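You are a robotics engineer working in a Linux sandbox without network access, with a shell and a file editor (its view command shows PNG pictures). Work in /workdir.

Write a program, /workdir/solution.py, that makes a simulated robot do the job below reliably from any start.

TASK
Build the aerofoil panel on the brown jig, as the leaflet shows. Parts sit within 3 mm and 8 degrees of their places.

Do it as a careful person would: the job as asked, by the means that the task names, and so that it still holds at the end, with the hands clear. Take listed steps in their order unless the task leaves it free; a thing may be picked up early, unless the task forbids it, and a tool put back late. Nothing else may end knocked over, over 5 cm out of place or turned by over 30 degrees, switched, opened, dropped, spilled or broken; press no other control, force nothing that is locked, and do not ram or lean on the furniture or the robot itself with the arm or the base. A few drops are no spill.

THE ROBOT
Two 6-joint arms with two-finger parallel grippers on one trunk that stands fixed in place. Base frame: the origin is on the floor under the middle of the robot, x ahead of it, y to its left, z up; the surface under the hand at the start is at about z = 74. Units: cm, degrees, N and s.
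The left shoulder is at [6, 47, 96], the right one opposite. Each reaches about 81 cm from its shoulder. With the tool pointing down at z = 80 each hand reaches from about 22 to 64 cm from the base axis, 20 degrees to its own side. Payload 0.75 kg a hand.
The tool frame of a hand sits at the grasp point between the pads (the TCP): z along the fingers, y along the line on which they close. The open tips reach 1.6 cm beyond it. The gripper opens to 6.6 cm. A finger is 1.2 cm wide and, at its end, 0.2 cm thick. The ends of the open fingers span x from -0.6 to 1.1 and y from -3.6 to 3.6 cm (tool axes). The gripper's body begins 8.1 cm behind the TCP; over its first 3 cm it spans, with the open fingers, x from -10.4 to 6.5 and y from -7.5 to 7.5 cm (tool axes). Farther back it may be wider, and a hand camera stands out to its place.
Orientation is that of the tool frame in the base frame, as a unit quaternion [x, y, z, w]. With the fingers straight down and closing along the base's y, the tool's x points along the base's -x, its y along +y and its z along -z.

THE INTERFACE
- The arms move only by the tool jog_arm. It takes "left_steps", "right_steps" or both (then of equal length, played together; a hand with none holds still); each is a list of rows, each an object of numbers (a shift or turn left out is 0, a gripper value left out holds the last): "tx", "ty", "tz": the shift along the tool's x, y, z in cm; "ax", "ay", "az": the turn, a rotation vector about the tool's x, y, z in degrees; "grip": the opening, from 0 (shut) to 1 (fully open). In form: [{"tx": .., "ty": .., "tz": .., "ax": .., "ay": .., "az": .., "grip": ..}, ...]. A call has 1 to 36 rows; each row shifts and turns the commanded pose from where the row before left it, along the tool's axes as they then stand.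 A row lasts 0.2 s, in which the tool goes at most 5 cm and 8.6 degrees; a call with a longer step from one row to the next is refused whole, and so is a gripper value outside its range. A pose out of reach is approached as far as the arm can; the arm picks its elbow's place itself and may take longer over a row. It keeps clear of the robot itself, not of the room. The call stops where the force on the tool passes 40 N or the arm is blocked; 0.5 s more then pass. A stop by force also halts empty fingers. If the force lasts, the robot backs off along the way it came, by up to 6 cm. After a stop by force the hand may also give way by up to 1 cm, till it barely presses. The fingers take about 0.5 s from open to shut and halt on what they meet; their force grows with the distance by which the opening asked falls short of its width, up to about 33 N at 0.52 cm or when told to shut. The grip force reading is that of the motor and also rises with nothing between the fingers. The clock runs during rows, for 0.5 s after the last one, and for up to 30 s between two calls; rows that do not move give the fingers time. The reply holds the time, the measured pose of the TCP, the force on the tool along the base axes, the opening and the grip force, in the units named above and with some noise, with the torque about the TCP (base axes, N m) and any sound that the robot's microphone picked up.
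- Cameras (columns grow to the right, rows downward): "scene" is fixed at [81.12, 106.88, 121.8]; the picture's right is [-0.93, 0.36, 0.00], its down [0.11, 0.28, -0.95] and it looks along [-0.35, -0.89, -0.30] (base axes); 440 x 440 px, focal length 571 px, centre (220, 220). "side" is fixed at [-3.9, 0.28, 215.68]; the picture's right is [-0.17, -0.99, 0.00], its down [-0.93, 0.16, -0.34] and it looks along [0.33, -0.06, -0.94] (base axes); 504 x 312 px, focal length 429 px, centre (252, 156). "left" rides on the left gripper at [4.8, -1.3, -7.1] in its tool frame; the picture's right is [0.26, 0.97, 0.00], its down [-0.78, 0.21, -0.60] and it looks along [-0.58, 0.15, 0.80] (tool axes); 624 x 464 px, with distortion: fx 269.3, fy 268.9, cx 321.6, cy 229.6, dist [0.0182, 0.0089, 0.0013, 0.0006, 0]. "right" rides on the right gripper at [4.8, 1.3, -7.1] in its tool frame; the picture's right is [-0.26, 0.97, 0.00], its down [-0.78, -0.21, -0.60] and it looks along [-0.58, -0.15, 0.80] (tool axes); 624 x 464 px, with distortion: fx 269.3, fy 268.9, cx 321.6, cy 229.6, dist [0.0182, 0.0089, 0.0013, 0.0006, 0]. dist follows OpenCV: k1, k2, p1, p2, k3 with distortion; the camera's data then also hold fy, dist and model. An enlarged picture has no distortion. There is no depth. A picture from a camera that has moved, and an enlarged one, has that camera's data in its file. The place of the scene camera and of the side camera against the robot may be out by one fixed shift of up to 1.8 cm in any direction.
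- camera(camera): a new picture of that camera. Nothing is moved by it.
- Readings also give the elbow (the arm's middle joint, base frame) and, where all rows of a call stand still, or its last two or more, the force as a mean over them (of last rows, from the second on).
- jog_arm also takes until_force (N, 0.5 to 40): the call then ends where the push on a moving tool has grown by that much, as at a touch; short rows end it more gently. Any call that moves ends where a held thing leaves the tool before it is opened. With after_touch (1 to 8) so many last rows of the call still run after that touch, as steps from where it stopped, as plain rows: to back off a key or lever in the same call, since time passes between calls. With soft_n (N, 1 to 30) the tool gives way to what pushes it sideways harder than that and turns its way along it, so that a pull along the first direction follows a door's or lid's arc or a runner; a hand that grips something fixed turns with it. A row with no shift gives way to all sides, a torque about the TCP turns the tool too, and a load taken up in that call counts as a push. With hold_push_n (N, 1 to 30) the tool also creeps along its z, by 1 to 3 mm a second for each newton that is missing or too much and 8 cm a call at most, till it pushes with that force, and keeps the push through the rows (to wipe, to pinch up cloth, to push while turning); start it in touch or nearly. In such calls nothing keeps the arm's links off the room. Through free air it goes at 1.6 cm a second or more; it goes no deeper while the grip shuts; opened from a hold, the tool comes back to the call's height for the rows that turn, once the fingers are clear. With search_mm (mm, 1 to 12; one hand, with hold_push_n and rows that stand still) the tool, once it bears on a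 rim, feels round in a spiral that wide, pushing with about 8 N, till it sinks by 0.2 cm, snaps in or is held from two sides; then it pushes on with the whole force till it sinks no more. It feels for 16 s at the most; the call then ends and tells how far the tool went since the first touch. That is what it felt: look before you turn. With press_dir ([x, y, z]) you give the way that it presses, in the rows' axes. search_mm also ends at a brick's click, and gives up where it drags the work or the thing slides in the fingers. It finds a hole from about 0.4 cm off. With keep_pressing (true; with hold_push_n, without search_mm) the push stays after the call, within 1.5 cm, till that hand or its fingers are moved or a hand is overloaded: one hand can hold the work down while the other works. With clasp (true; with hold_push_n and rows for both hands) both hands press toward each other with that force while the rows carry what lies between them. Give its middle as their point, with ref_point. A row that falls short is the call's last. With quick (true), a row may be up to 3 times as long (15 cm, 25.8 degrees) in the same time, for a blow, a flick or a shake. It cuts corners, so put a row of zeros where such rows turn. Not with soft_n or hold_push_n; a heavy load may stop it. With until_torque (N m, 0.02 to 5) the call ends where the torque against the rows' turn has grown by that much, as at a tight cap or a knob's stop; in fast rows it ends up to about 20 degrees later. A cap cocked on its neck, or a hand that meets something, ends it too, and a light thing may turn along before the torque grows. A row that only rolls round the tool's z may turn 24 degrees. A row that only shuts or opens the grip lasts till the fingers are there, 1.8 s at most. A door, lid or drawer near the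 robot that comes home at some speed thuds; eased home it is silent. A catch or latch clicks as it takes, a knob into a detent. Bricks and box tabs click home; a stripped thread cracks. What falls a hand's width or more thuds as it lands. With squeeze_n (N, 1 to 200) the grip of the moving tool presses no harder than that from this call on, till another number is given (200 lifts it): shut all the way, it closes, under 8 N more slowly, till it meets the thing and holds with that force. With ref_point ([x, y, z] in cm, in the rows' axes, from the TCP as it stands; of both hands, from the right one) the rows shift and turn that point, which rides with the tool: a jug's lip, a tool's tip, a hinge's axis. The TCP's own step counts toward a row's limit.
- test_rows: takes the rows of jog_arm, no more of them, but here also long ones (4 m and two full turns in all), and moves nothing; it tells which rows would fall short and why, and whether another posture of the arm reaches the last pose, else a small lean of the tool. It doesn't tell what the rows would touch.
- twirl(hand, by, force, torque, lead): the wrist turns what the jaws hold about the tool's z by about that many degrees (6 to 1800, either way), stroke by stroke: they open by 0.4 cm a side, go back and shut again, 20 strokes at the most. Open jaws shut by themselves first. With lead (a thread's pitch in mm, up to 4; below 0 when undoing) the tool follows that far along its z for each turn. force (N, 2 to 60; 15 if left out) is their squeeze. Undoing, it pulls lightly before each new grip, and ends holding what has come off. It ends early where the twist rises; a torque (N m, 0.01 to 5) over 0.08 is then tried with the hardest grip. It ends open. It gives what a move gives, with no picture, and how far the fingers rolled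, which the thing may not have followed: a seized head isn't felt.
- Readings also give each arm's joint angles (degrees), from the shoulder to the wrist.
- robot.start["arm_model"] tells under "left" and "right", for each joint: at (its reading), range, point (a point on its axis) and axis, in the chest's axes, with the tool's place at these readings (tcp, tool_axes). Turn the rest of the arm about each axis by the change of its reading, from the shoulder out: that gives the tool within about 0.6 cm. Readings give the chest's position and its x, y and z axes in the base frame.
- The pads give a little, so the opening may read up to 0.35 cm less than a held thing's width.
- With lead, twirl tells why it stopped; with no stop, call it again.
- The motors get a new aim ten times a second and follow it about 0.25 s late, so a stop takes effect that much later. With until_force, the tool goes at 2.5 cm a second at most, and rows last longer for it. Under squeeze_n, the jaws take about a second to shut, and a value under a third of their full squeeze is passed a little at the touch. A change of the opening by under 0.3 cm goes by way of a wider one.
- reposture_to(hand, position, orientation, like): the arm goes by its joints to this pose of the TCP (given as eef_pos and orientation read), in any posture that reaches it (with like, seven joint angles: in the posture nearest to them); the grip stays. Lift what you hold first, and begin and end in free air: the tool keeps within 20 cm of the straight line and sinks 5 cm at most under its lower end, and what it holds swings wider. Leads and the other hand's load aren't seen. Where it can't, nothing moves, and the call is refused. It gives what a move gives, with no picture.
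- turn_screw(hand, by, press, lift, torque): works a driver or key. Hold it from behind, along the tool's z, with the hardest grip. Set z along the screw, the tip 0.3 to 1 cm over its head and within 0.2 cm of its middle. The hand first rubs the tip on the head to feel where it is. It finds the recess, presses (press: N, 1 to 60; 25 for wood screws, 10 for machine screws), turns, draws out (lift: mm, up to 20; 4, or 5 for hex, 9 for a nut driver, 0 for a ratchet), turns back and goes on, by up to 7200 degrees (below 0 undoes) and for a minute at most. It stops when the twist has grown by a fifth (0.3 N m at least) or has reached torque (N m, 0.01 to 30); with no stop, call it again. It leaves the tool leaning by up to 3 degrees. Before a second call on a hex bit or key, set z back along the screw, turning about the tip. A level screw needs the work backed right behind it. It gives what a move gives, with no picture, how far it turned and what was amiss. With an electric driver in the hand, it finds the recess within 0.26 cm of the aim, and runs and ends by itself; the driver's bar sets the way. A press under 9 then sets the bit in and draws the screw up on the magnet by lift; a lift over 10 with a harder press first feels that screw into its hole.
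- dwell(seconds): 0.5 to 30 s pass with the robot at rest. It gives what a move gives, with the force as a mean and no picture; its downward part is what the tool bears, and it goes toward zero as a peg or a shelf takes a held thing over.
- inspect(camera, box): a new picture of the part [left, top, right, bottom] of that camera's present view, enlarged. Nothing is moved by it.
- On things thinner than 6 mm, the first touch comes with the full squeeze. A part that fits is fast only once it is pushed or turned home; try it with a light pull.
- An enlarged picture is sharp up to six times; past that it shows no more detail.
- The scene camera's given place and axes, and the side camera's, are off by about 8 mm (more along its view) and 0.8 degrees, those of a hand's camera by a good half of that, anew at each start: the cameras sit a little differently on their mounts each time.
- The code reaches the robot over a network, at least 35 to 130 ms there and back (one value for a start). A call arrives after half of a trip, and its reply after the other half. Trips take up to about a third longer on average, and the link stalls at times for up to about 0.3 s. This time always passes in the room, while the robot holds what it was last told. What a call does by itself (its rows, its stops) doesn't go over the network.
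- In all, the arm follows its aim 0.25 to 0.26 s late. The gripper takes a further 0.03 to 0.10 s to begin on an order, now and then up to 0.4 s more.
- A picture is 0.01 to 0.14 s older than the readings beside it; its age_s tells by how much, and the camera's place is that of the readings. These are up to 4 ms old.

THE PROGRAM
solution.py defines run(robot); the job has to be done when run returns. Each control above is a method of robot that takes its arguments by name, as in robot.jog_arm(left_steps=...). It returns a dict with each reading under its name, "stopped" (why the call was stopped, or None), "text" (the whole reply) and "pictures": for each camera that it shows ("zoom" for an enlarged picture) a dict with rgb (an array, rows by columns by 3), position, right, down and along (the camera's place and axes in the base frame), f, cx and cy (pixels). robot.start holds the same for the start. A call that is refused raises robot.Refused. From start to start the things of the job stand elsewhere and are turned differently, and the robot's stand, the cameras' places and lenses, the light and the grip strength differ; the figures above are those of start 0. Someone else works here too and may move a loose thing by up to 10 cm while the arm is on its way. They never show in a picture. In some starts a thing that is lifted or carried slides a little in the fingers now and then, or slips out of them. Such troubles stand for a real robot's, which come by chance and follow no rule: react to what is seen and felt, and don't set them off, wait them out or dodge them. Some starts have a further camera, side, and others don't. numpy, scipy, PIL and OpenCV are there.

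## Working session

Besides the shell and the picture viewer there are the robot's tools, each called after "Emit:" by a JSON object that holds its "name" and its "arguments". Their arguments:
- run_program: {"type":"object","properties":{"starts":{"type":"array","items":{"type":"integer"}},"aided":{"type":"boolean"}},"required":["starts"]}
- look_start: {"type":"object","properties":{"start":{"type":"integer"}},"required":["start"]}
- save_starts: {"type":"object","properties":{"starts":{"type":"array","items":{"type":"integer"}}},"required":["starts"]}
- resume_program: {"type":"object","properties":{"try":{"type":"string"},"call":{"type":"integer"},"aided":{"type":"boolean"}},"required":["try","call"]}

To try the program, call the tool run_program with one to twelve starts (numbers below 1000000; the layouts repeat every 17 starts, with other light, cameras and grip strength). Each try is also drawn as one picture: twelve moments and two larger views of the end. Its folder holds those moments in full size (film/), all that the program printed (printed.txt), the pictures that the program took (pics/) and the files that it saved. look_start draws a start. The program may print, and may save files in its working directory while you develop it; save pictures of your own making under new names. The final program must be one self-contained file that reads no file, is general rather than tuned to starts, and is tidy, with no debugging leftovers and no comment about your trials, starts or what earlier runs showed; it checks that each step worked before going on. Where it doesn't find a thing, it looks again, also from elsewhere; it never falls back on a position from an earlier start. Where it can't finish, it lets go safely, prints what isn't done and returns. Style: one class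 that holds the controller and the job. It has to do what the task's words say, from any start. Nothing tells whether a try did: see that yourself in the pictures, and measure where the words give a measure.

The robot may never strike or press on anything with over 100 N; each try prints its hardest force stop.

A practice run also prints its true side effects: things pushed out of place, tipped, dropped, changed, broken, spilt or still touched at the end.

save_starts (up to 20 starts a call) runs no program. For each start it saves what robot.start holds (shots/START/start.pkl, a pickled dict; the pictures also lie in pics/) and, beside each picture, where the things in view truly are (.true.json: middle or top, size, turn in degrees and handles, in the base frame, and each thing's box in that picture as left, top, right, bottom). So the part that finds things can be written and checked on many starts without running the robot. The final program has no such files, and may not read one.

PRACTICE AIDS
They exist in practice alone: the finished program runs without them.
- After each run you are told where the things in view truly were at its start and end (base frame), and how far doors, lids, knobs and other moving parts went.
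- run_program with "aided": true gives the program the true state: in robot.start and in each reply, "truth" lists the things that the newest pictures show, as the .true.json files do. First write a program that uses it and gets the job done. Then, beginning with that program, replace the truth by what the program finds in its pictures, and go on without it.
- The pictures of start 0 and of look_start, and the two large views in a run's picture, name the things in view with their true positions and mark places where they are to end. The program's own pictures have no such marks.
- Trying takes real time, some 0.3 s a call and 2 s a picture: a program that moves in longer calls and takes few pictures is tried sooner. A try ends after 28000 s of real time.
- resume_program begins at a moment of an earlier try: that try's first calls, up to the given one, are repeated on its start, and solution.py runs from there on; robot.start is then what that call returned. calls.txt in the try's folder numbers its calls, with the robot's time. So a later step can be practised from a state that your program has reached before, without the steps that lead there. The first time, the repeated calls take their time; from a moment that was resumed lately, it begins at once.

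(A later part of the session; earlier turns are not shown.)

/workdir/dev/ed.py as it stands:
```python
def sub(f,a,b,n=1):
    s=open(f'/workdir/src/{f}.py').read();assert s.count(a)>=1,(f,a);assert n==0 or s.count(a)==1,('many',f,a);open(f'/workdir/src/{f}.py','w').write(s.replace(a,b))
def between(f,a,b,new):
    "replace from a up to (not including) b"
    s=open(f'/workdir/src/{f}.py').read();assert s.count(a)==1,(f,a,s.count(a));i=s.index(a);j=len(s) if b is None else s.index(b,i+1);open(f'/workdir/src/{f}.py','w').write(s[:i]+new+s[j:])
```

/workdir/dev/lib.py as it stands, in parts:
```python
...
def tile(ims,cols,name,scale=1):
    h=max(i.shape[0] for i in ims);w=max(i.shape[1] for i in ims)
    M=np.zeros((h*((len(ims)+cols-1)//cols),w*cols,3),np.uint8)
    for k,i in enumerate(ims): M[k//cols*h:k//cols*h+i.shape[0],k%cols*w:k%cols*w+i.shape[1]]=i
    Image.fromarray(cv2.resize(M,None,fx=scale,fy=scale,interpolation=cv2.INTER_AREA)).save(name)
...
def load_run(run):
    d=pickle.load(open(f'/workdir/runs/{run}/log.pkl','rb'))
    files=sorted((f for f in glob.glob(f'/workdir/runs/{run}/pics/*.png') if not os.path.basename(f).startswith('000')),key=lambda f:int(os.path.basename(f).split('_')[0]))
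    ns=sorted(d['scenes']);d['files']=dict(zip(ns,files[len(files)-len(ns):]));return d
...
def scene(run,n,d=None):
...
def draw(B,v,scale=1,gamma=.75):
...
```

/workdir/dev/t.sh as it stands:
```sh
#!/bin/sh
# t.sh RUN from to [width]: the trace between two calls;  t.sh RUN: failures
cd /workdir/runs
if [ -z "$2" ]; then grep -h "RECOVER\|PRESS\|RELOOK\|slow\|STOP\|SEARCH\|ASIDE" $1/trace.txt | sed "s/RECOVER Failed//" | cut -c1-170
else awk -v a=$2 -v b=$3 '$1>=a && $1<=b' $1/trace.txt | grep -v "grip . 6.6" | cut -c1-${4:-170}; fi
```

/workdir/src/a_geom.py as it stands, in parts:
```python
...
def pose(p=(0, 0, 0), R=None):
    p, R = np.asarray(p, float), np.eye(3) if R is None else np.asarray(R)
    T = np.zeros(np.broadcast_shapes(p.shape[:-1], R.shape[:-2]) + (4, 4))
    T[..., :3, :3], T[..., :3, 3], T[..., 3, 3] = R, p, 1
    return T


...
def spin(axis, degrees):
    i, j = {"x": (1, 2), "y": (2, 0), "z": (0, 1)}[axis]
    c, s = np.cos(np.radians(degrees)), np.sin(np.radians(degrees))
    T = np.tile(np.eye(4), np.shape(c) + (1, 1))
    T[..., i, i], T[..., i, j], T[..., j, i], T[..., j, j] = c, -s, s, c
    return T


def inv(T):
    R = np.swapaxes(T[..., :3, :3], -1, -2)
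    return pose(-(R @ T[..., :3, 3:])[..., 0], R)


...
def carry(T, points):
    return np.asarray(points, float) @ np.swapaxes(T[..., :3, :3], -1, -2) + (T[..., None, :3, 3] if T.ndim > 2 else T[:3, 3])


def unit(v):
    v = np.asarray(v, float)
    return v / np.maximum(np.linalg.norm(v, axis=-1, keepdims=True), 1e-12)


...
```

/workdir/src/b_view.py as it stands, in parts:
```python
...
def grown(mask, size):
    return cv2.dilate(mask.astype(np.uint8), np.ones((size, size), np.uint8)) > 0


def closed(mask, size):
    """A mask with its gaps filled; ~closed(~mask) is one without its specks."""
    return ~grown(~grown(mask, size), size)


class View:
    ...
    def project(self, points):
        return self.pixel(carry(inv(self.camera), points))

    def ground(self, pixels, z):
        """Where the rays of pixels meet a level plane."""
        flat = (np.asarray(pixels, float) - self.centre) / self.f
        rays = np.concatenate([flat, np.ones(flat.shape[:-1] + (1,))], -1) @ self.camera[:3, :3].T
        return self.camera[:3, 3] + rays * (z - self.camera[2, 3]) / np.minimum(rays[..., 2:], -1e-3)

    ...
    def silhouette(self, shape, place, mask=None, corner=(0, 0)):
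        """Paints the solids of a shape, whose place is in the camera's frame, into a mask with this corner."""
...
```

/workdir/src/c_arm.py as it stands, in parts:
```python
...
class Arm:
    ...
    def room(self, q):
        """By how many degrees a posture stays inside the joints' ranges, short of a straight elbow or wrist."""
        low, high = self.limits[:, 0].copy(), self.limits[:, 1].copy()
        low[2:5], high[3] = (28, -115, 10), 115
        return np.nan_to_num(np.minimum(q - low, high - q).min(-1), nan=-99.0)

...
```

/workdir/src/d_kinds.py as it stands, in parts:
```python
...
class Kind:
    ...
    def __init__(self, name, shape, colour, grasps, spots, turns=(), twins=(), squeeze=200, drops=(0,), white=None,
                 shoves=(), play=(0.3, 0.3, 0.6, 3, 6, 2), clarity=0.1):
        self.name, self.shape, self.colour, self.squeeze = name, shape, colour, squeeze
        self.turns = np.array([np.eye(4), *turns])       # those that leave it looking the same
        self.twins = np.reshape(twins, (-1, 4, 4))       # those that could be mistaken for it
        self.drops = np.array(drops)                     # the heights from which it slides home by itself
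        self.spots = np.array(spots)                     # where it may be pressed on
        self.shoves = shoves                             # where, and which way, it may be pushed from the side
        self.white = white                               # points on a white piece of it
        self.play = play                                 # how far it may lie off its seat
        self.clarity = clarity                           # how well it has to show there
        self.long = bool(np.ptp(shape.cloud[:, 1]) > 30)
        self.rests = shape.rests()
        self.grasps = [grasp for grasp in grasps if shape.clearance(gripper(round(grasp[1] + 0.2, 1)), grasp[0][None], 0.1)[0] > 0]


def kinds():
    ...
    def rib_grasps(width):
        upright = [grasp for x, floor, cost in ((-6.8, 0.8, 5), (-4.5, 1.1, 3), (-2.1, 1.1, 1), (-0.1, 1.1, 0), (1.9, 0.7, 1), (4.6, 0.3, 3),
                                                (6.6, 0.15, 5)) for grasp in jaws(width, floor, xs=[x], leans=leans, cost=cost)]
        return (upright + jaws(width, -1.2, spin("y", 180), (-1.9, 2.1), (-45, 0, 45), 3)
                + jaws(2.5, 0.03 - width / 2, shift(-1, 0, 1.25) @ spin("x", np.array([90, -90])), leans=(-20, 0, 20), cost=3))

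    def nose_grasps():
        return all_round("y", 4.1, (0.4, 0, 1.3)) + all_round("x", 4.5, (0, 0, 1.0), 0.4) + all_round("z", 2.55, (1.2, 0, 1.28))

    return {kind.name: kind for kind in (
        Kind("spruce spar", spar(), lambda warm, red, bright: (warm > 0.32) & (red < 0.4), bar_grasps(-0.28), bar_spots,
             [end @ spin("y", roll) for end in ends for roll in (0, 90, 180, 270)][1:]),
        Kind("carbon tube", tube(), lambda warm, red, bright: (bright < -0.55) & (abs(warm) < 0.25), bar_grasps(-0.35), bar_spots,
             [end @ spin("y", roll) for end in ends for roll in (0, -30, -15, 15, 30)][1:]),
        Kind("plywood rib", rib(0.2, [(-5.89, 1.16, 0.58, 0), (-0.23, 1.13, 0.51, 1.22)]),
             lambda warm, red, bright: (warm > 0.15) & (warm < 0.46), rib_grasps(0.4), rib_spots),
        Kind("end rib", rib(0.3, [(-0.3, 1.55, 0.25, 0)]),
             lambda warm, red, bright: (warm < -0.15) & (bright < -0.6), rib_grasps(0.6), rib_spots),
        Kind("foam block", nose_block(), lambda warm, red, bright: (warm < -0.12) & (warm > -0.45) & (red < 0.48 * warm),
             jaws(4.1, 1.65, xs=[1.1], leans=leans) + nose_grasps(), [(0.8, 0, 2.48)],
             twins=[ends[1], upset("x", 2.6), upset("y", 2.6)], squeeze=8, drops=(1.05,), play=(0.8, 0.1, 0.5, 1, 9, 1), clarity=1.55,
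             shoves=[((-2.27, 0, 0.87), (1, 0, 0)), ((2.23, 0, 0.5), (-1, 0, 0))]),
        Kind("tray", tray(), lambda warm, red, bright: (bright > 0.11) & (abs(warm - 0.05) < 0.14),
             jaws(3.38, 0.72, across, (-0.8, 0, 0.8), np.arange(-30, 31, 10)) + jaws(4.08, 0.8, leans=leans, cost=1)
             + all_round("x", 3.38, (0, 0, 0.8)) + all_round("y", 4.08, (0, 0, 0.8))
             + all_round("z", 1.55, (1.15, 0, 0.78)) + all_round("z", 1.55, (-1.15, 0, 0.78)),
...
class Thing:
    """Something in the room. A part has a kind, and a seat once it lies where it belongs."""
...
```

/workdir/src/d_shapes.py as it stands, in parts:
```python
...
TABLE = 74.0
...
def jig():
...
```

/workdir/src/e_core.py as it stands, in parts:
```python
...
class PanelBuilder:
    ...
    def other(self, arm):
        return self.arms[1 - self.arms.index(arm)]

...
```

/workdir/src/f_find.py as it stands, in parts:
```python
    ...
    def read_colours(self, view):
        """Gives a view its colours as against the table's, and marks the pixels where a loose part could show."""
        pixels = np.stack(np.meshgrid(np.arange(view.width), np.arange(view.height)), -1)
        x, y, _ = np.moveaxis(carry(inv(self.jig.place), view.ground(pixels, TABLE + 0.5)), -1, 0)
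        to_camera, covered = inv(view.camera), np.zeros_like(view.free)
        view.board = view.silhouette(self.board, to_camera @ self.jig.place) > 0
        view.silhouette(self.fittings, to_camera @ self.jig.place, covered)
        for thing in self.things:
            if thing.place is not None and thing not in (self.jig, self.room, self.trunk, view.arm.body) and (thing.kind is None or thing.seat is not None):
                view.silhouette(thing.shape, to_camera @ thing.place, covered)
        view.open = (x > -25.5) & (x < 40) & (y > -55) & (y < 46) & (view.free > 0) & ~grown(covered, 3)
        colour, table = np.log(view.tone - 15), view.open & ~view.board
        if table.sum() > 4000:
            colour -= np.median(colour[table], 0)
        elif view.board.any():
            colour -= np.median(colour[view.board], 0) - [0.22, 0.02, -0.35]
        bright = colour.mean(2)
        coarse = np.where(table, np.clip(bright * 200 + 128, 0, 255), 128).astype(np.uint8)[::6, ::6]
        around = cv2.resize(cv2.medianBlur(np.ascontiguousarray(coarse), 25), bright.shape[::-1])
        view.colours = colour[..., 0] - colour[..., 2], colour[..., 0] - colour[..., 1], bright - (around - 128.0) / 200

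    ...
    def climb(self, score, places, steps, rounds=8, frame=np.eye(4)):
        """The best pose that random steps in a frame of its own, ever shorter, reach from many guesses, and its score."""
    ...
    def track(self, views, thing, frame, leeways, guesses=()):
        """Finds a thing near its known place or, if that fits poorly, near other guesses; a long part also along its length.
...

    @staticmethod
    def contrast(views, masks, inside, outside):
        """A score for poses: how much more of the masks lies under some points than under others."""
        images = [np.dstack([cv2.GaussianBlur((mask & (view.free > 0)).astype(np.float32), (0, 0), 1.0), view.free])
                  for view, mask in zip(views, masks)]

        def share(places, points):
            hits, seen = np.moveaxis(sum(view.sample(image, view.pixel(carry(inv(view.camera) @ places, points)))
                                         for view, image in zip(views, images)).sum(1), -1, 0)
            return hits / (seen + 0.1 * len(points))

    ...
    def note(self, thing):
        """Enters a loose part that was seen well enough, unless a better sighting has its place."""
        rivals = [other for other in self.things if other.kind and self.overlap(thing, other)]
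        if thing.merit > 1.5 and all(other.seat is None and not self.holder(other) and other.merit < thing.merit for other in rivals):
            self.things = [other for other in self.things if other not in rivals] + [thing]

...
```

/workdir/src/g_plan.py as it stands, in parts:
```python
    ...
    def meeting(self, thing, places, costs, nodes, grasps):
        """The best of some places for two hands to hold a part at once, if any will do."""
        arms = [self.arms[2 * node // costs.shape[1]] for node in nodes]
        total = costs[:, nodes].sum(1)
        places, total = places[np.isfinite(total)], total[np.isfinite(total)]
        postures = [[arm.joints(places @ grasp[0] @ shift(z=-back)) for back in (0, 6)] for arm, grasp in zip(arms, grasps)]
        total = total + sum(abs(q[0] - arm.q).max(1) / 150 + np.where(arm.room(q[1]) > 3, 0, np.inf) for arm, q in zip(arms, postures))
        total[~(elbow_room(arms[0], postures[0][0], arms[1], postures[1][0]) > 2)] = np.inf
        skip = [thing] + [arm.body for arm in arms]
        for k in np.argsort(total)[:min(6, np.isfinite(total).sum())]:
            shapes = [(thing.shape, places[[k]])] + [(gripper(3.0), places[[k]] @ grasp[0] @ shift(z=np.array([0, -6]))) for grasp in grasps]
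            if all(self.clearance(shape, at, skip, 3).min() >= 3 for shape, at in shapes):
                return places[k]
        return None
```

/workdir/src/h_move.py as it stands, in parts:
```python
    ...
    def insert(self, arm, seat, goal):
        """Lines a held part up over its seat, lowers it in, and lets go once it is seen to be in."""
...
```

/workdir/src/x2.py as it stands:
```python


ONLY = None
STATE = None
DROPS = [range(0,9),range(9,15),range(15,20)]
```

```bash
cd /workdir; python - <<'P'
import sys; sys.path.insert(0,'dev')
from ed import *
sub('g_plan','''        total = total + sum(abs(q[0] - arm.q).max(1) / 150 + np.where(arm.room(q[1]) > 3, 0, np.inf) for arm, q in zip(arms, postures))
''','''        for arm, (at, before) in zip(arms, postures):
            total += abs(at - arm.q).max(1) / 150 + np.where((arm.room(before) > 3) & (abs(before[:, 0]) < 76), 0, np.inf)
''')
P
cd dev; python g5.py; cd ..; for r in 032_start110 032_start112; do grep -a -B3 -m1 RECOVER runs/$r/trace.txt | cut -c1-140; done;  grep -a "RECOVER" runs/032_start112/trace.txt | head -3; dev/t.sh 032_start113 58 160 150 | grep -v "steady\|grip\|misfit\|again\|note" | cut -c1-150 | head -50
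```

```text
2 2 2 2 2 2 2 2 2 2 2 2 2 2 2 2 3 2 2 2 
FAIL no free way [ 75.  43.  64. -73. 108. -94.] [-56.  29.  55.  -1.  43. -33.] elbow 10.3 hand [1.27] home [1.5] 2.3s
2 2 2 2 2 2 2 2 2 2 2 3 2 2 2 2 2 2 2 2 2 2 2 2 2 2 2 3 2 2 2 2 2 2 2 2 2 2 2 2 2 2 2 2 2 2 2 2 2 2 2 2 2 2 2 2 2 3 2 1 80
 286  HAND_OVER left tip[-4.5 .0 1.5] z[.7 .0 -.7] cam[.7 .0 .7]
 288   track l ok [.86 .69] [-.05 .01 -.02][-.1 -.4 -.0] @ [-20.38 7.80 24.92][-28.5 -31.8 -12.8]
 288   slow route 2.6
 288  RECOVER Failed('the right arm has no free way')
 165   track l ok [.92 .78] [.02 .00 -.04][.1 -.3 .0] @ [-1.40 42.14 5.10][-.1 -.6 .4]
 165  HAND_OVER left tip[-.1 .0 1.5] z[.7 .0 -.7] cam[.7 .0 .7]
 165   DROP row 7 of 36
 167  RECOVER Failed('a plywood rib is no longer in the fingers')
 167  RECOVER Failed('a plywood rib is no longer in the fingers')
 270  RECOVER Failed('the right arm has no free way')
 460  RECOVER Failed('no plywood rib was found')
  58  === 0 spruce spar 0.0
  58  PICK right tip[-.0 -4.6 -.3] z[.0 .0 -1.0] cam[-.0 -1.0 -.0]
  60   track r ok [1.00 .89] [-.06 .02 -.07][.5 .4 -.0] @ [-14.05 .10 -.26][.5 -23.3 .1]
  66   track r ok [.82 .76] [-.01 -.03 -.24][-.3 -.3 .1] @ [-13.88 .01 5.08][1.3 -22.9 -.7]
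  66  INSERT right 
  70   track l ok [.76 .73] [.05 -.01 -.32][.4 1.5 .2] @ [-3.27 -.41 4.98][-1.8 -.5 -.2]
  73   track l ok [.81 .77] [.07 -.01 -.31][.3 1.4 .1] @ [-3.16 .11 2.41][-.2 -.2 -.1]
  76   track l ok [.71 .71] [.05 -.01 -.41][.2 1.7 .2] @ [-3.18 .14 2.21][-.2 -.1 -.1]
  87   lower [.18 .18 1.08 s0.2] [-.06 .09 .71 s0.2] [-.07 -.02 .41 s0.3] [-.00 .00 .37 s0.7]
  89   track l ok [.79 .77] [.09 -.02 -.33][.3 1.0 -.1] @ [-3.29 -.03 .64][.6 -.1 .2]
  90   rub 0.3 [.04 .05 .02]
  90   lower 
  92   track l ok [.78 .77] [-.05 -.02 -.34][.3 .5 -.1] @ [-3.25 .16 .69][1.1 -.5 .3]
  93   rub 0.5 [.03 .02 -.01]
  93   lower 
  95   track l ok [.80 .77] [-.04 -.02 -.32][.3 .2 -.1] @ [-3.23 .16 .67][1.2 -.1 .4]
  98   track l ok [.77 .74] [.07 -.02 -.29][.3 1.5 .2] @ [-3.29 .12 2.22][-.2 -.3 .3]
 100   track l ok [.77 .75] [.07 -.02 -.27][.3 1.5 .2] @ [-3.28 .14 2.24][-.1 -.3 .4]
 107   lower [-.05 -.10 1.09 s-0.1] [.13 .18 .79 s-0.0] [.14 .09 .59 s0.2] [.03 -.02 .32 s0.4] [.04 -.00 .31 s0.7]
 109   track l ok [.81 .76] [.08 -.01 -.38][.4 .1 .1] @ [-3.26 -.09 .73][1.2 .0 .2]
 110   rub 0.3 [.04 .02 .03]
 110   lower 
 112   track l ok [.83 .79] [.08 -.01 -.36][.4 .8 .1] @ [-3.21 -.02 .69][.8 -.1 -.1]
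 113   rub 0.5 [-.04 .01 -.02]
 113   lower 
 115   track l ok [.79 .77] [-.08 -.02 -.34][.3 .2 -.0] @ [-3.24 .16 .74][1.6 .0 .0]
 118   track l ok [.72 .69] [.02 -.01 -.31][.2 -.0 -.1] @ [-3.33 .01 2.32][1.6 .4 .2]
 122   track l ok [.72 .68] [.05 -.01 -.38][.2 .1 -.0] @ [-3.18 .03 2.14][-.2 -.4 -.1]
 129   lower [.01 -.00 1.08 s0.0] [.09 .05 .66 s0.0] [.05 -.01 .34 s0.1] [.06 -.02 .34 s0.5] [.07 -.01 .33 s0.9]
 131   track l ok [.79 .76] [-.12 -.02 -.33][.3 -.4 -.1] @ [-3.24 .15 .61][.5 -.3 .2]
 137   track l ok [1.00 .92] [.04 .82 .12][-.5 -8.0 -.1] @ [-3.24 .82 .52][-.5 -8.0 -.1]
 137   PRESS spruce spar
 147   lower [-.14 -.20 .88 s-0.2] [.05 -.07 .52 s-0.1] [.05 -.06 .38 s0.1] [.09 -.03 .36 s0.5] [.10 .01 .32 s0.9]
 153   RELOOK spruce spar
 158   track r ok [.82 .76] [-.01 -.04 -.01][-.0 -.4 .1] @ [-3.29 -.04 .39][-.0 -.4 .1]
 158  === 1 end rib -16.2
 158  PICK left tip[-6.8 .0 1.2] z[.7 .0 -.7] cam[.7 .0 .7]
 160   track l ok [.93 .84] [.07 -.07 -.08][-.6 .1 -.2] @ [-1.48 26.42 -.27][-.7 .2 -.1]
```

```bash
cd /workdir/dev; cat > k0.py <<'P'
from lib import *
CASES={'032_start110':('foam block',(73.3,-27.1,75.3),(54.5,-13),598),'032_start111':('plywood rib',(48,10.9,76.3),(49.5,-13),560),'032_start112':('plywood rib',(50.6,42.7,74.2),(49.5,-8),430),
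'032_start113':('end rib',(50.5,27.6,75.9),(49.5,-8),456),'032_start114':('end rib',(53.2,19.2,76.7),(49.5,-8),418),'032_start115':('end rib',(37.2,-3.9,74.7),(49.5,-8),460),
'032_start116':('plywood rib',(53,29.1,76.3),(54.5,-13),430),'032_start117':('plywood rib',(60.6,13.4,74.6),(59.5,-8),369)}
def true_spot(run,J):
    k,p,j,n=CASES[run];return carry(J,(p[0]-j[0]+.2,p[1]-j[1],p[2]-75.85))
def best_views(run,d,count=3):
    k,p,j,n0=CASES[run];c=[]
    for n,s in d['scenes'].items():
        if n>n0 and s['hold'] is None:
            P=true_spot(run,s['jig']);q=carry(inv(s['camera']),P);u=269*q[:2]/max(q[2],1)+(321,229)
            if q[2]>5 and 150<u[0]<480 and 40<u[1]<220 and q[2]<38: c.append((n,unit(s['camera'][:3,3]-P),q[2]))
    if not c: return []
    out=[min(c,key=lambda e:e[2])]
    while len(out)<min(count,len(c)): out.append(min(c,key=lambda e:max(e[1]@o[1] for o in out)))
    return [e[0] for e in out]
if __name__=='__main__':
    ims=[]
    for run in CASES:
        d=load_run(run);ns=best_views(run,d);print(run,ns)
        for n in ns[:1]:
            B,v=scene(run,n,d);B.read_colours(v);im=(255*(np.clip(v.rgb,0,255)/255)**.7).astype(np.uint8);u=v.project(true_spot(run,B.jig.place)).astype(int)
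            m=B.kinds[CASES[run][0]].colour(*v.colours);im2=im.copy();im2[m]=(255,0,0)
            l,t=np.clip(u-(170,110),0,(624-340,464-220));ims+=[im[t:t+220,l:l+340],im2[t:t+220,l:l+340]]
    tile(ims,4,'../tmp/m.png')
P
python k0.py; ../dev/t.sh 032_start110 596 620 150 2>/dev/null | head -12 || true; cd ..; dev/t.sh 032_start110 596 620 150 | head -12
```

```text
032_start110 [608, 610, 612]
032_start111 [685, 935, 943]
032_start112 [919]
032_start113 [906, 464, 612]
032_start114 [426, 420, 498]
032_start115 [943, 948, 819]
032_start116 [1522, 1258, 1366]
032_start117 [411, 465, 447]
 596   grip r 0 -> 4.06 7.7
 598   track r ok [.96 .92] [-.17 .00 -.04][-.2 -.2 -.1] @ [20.53 -30.16 3.15][-.5 -.1 171.0]
 598  PUT_DOWN right 
 598   DROP row 11 of 36
 600  RECOVER Failed('a foam block is no longer in the fingers')
 600  SEARCH foam block 1
 606  note foam block 2.04 [19.07 -14.13 -1.78][.0 -.2 117.2] True
 606  RECOVER Failed('there is no way to bring a foam block to its place')
 606  SEARCH foam block 1
 608  note foam block 1.94 [19.04 -14.02 -1.74][-.6 -.2 116.9] True
 608  RECOVER Failed('there is no way to bring a foam block to its place')
 608  RECOVER Failed('there is no way to bring a foam block to its place')
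 596   grip r 0 -> 4.06 7.7
 598   track r ok [.96 .92] [-.17 .00 -.04][-.2 -.2 -.1] @ [20.53 -30.16 3.15][-.5 -.1 171.0]
 598  PUT_DOWN right 
 598   DROP row 11 of 36
 600  RECOVER Failed('a foam block is no longer in the fingers')
 600  SEARCH foam block 1
 606  note foam block 2.04 [19.07 -14.13 -1.78][.0 -.2 117.2] True
 606  RECOVER Failed('there is no way to bring a foam block to its place')
 606  SEARCH foam block 1
 608  note foam block 1.94 [19.04 -14.02 -1.74][-.6 -.2 116.9] True
 608  RECOVER Failed('there is no way to bring a foam block to its place')
 608  RECOVER Failed('there is no way to bring a foam block to its place')
```

View /workdir/tmp/m.png

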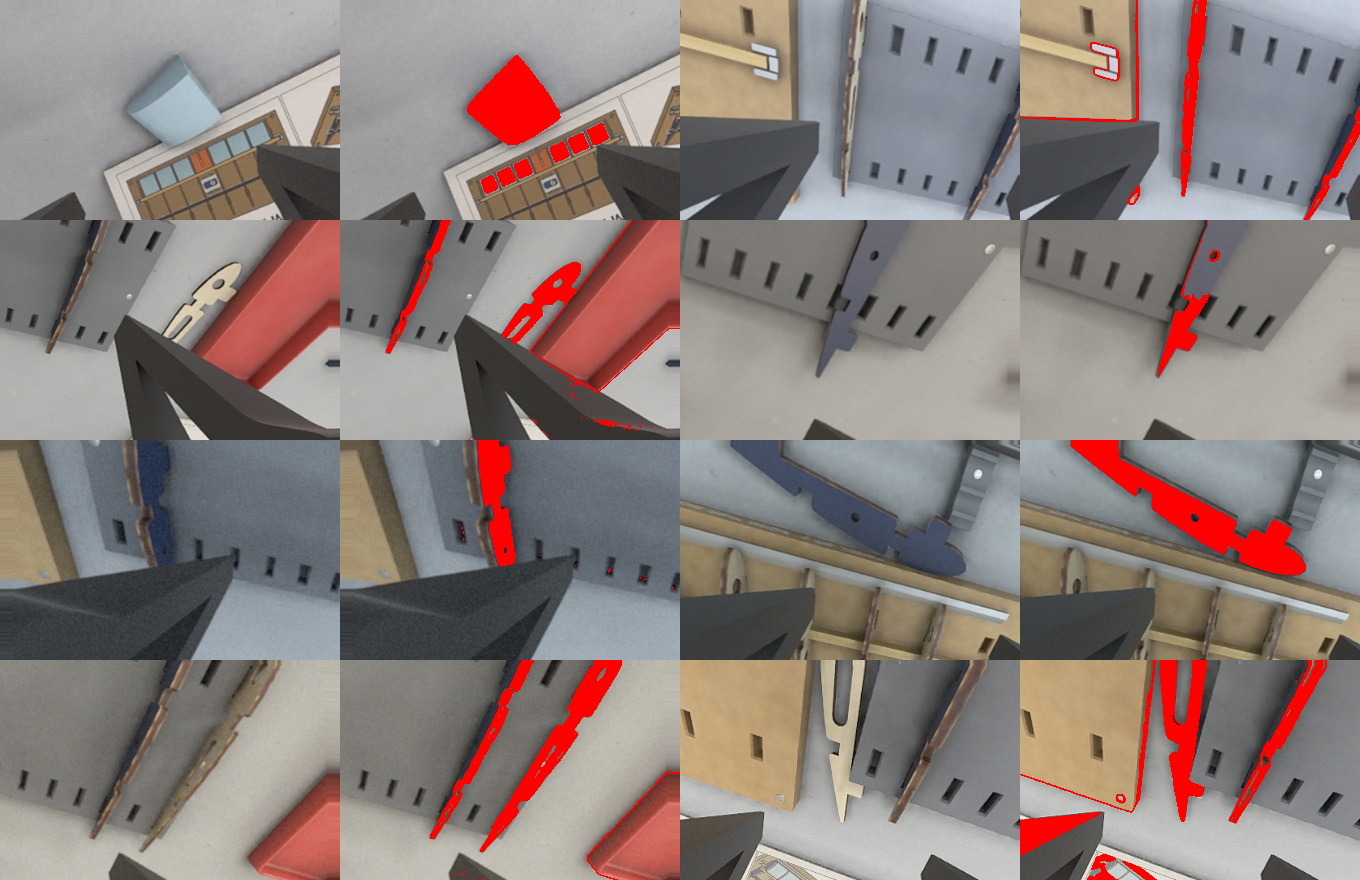

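```bash
cd /workdir; python - <<'P'
import sys; sys.path.insert(0,'dev')
from ed import *
sub('f_find','''        view.open = (x > -25.5) & (x < 40) & (y > -55) & (y < 46) & (view.free > 0) & ~grown(covered, 3)
''','''        view.bench = (x > -25.5) & (x < 40) & (y > -55) & (y < 58) & (view.free > 0)
        view.open = view.bench & (y < 46) & ~grown(covered, 3)
''')
between('f_find','''    @staticmethod
    def contrast(''','''        def share(places, points):''','''    @staticmethod
    def contrast(views, masks, inside, outside, known=None):
        """A score for poses: how much more of the masks lies under some points than under others, as far as is known."""
        images = [np.dstack([cv2.GaussianBlur((mask & (seen > 0)).astype(np.float32), (0, 0), 1.0), seen])
                  for mask, seen in zip(masks, known or [view.free for view in views])]

''')
sub('f_find','''    @staticmethod
    def lying(''','''    def stray(self, view, kind):
        """The pixels of a kind's colour that no known thing accounts for, and all the pixels of which that can be told."""
        covered = np.zeros_like(view.free)
        for thing in self.things:
            if thing in (self.leaflet, self.other(view.arm).body) or thing.kind and (thing.kind is kind or kind.name in thing.kind.looks_like):
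                view.silhouette(thing.shape, inv(view.camera) @ thing.place, covered)
        known = view.bench & ~grown(covered, 5)
        mask = kind.colour(*view.colours) & known & ~(view.board & (view.colours[2] < 0.12) & (kind.name == "spruce spar"))
        return closed(~closed(~mask, 3), 3), known

    def find_fallen(self, views, kind):
        """Notes a part that lies anyhow, on or against other things, from pictures of several sides."""
        masks, known = zip(*(self.stray(view, kind) for view in views))
        pixels = np.argwhere(masks[0])[:, ::-1]
        if len(pixels) < 50:
            return
        spots = views[0].ground(self.random.choice(pixels, 20000), TABLE + self.random.uniform(0, 7, (20000, 1)))
        support = self.contrast(views[1:], masks[1:], np.zeros((1, 3)), [np.full((1, 3), 1e6)], known[1:])(pose(spots))
        a, b = spots[np.argsort(-support)[self.random.integers(2500, size=(2, 15000))]]
        cloud = self.random.choice(kind.shape.cloud, 70)
        middle, half = kind.shape.solids[0][0].mean(0), np.ptp(kind.shape.cloud, axis=0) / 2
        inside, near, far = (middle + (cloud - middle) * np.maximum(1 + by / half, 0) for by in (-0.3, 0.5, 1.2))
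        along = pose(a) @ spin("z", np.degrees(np.arctan2(*(b - a).T[1::-1]))) @ spin("y", -np.degrees(np.arcsin(unit(b - a)[:, 2])))
        guesses = (along @ spin("x", self.random.uniform(0, 360, len(a))) @ spin("z", 90 * kind.long)
                   @ pose(-middle - 0.8 * (self.random.choice(cloud, len(a)) - middle)))
        contrast = self.contrast(views, masks, inside, [near, far], known)

        def score(places):
            lowest = carry(places, cloud)[..., 2].min(1) - TABLE
            return contrast(places) + np.minimum(lowest + 0.2, 0) - 0.01 * lowest

        steps = np.r_[0.15 * np.maximum(half, 3), 40 / np.maximum(np.maximum(half[[1, 0, 0]], half[[2, 2, 1]]), 1.5)]
        place, _ = self.climb(score, guesses, steps, frame=pose(middle))
        found = []
        for turn in (np.eye(4), *(spin(axis, 180) for axis in "xyz")):
            start, merit = self.climb(score, (place @ pose(middle) @ turn @ pose(-middle))[None], steps, 6, pose(middle))
            thing = Thing(kind.shape, start, kind)
            clarity = self.track(views, thing, start @ pose(middle), [steps / 3])
            thing.merit = clarity + merit - 0.3
            found.append(thing)
            DEBUG.append((merit, clarity, thing))
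        self.note(max(found, key=lambda thing: thing.merit))

    @staticmethod
    def lying(''')
sub('d_kinds','''shoves=(), play=''','''looks_like="", shoves=(), play=''')
sub('d_kinds','''        self.white = white ''','''        self.looks_like = looks_like                     # other kinds whose colour some of it has
        self.white = white ''')
sub('d_kinds','''for roll in (0, 90, 180, 270)][1:]),''','''for roll in (0, 90, 180, 270)][1:], looks_like="plywood rib"),''')
sub('d_kinds','''rib_grasps(0.4), rib_spots),''','''rib_grasps(0.4), rib_spots, looks_like="spruce spar"),''')
sub('d_kinds','''lambda warm, red, bright: (warm < -0.15) & (bright < -0.6), rib_grasps(0.6), rib_spots),''','''lambda warm, red, bright: (warm < -0.15) & (bright < -0.4), rib_grasps(0.6), rib_spots, looks_like="plywood rib, servo"),''')
P
cd dev; cat > k1.py <<'P'
from k0 import *
import lib
ims=[]
for run in list(CASES)[:] if len(sys.argv)<2 else ['032_start'+a for a in sys.argv[1:]]:
    d=load_run(run);ns=best_views(run,d);vs=[]
    if len(ns)<2: continue
    for n in ns:
        B,v=scene(run,n,d);kind=B.kinds[CASES[run][0]];P=true_spot(run,B.jig.place)
        B.things=[t for t in B.things if not(t.kind is kind and np.linalg.norm(t.place[:3,3]-P)<3)];B.read_colours(v);vs.append(v)
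    lib.DEBUG=[];t0=time.time();B.find_fallen(vs,kind)
    print(run,f'{time.time()-t0:.1f}s',' | '.join(f'{m:.2f} {c:.2f}' for m,c,t in lib.DEBUG),end='  ')
    t=max((e[2] for e in lib.DEBUG),key=lambda t:t.merit);print((carry(t.place,(kind.shape.cloud.min(0)+kind.shape.cloud.max(0))/2)-P).round(1),t in B.things)
    if t not in B.things: B.things.append(t)
    for v in vs:
        im=draw(B,v);u=v.project(P).astype(int);l,t=np.clip(u-(150,100),0,(624-300,464-200));ims+=[im[t:t+200,l:l+300]]
tile(ims,6,'../tmp/m.png')
P
python k1.py
```

```text
032_start110 1.7s 0.91 0.86 | 0.69 0.00 | 0.71 0.00 | 0.91 0.00  [-0.3  0.   1.8] False
032_start111 1.9s 0.81 1.04 | 0.77 1.11 | 0.76 1.04 | 0.77 0.99  [-0.1 -0.1  0.2] True
032_start113 1.9s 0.63 0.00 | 0.64 0.00 | 0.58 0.00 | 0.63 0.00  [-0.7 -0.   0.6] False
032_start114 0.9s 0.72 0.00 | 0.72 0.00 | 0.58 0.00 | 0.62 0.00  [-6.7  2.3  5.5] False
032_start115 1.9s 0.77 0.00 | 0.65 0.00 | 0.64 0.00 | 0.63 0.00  [-0.2  0.3  1.1] False
032_start116 1.9s 0.80 0.81 | 0.77 0.00 | 0.74 0.00 | 0.72 0.00  [ 2.2 -0.1  0.6] False
032_start117 0.9s 0.78 0.00 | 0.71 0.00 | 0.72 0.00 | 0.68 0.00  [-3.4 -0.2  6.6] False
```

View /workdir/tmp/m.png

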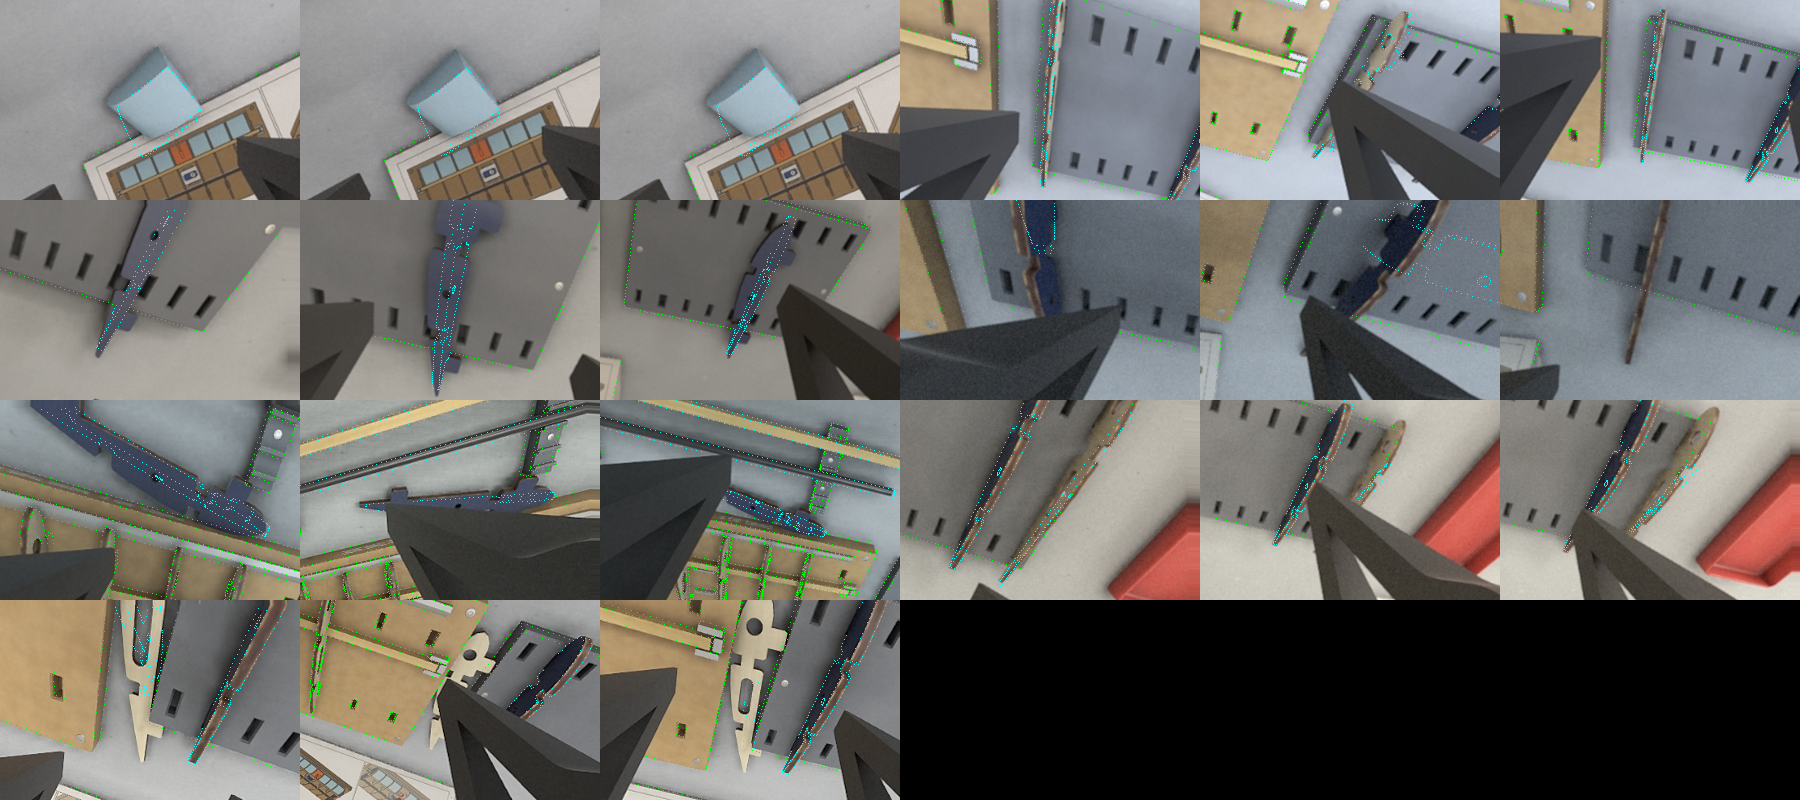

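```bash
cd /workdir; ls; wc -l src/*.py; cat mk.sh dv.sh
```

```text
__pycache__
dev
dv.sh
mk.sh
mont.py
pics
runs
shots
solution.py
src
start0
tmp
   289 src/a_geom.py
   161 src/b_view.py
   108 src/c_arm.py
   105 src/d_kinds.py
   160 src/d_shapes.py
   313 src/e_core.py
   356 src/f_find.py
   148 src/g_plan.py
   307 src/h_move.py
   167 src/i_job.py
   151 src/x1.py
     5 src/x2.py
    27 src/x3.py
    31 src/y_debug.py
     4 src/z_run.py
  2332 total
#!/bin/sh
cd /workdir/src; cat a_geom.py b_view.py c_arm.py d_shapes.py d_kinds.py e_core.py f_find.py g_plan.py h_move.py i_job.py "$@" > ../solution.py; python -m py_compile ../solution.py
#!/bin/sh
# dv.sh 'ONLY' [RUN STEP]
cd /workdir
python - "$@" <<'P'
import os,sys,pickle,base64,zlib
s=None
if len(sys.argv)>2:
    d=pickle.load(open(f'runs/{sys.argv[2]}/log.pkl','rb'))['snaps'][int(sys.argv[3])];s=base64.b64encode(zlib.compress(pickle.dumps(d))).decode();print('resume at call',d['n'])
open('src/x2.py','w').write(f'\n\nONLY = {sys.argv[1]}\nSTATE = {s!r}\nDROPS = {os.environ.get("DROPS", [])}\n')
P
./mk.sh y_debug.py x1.py x2.py
```

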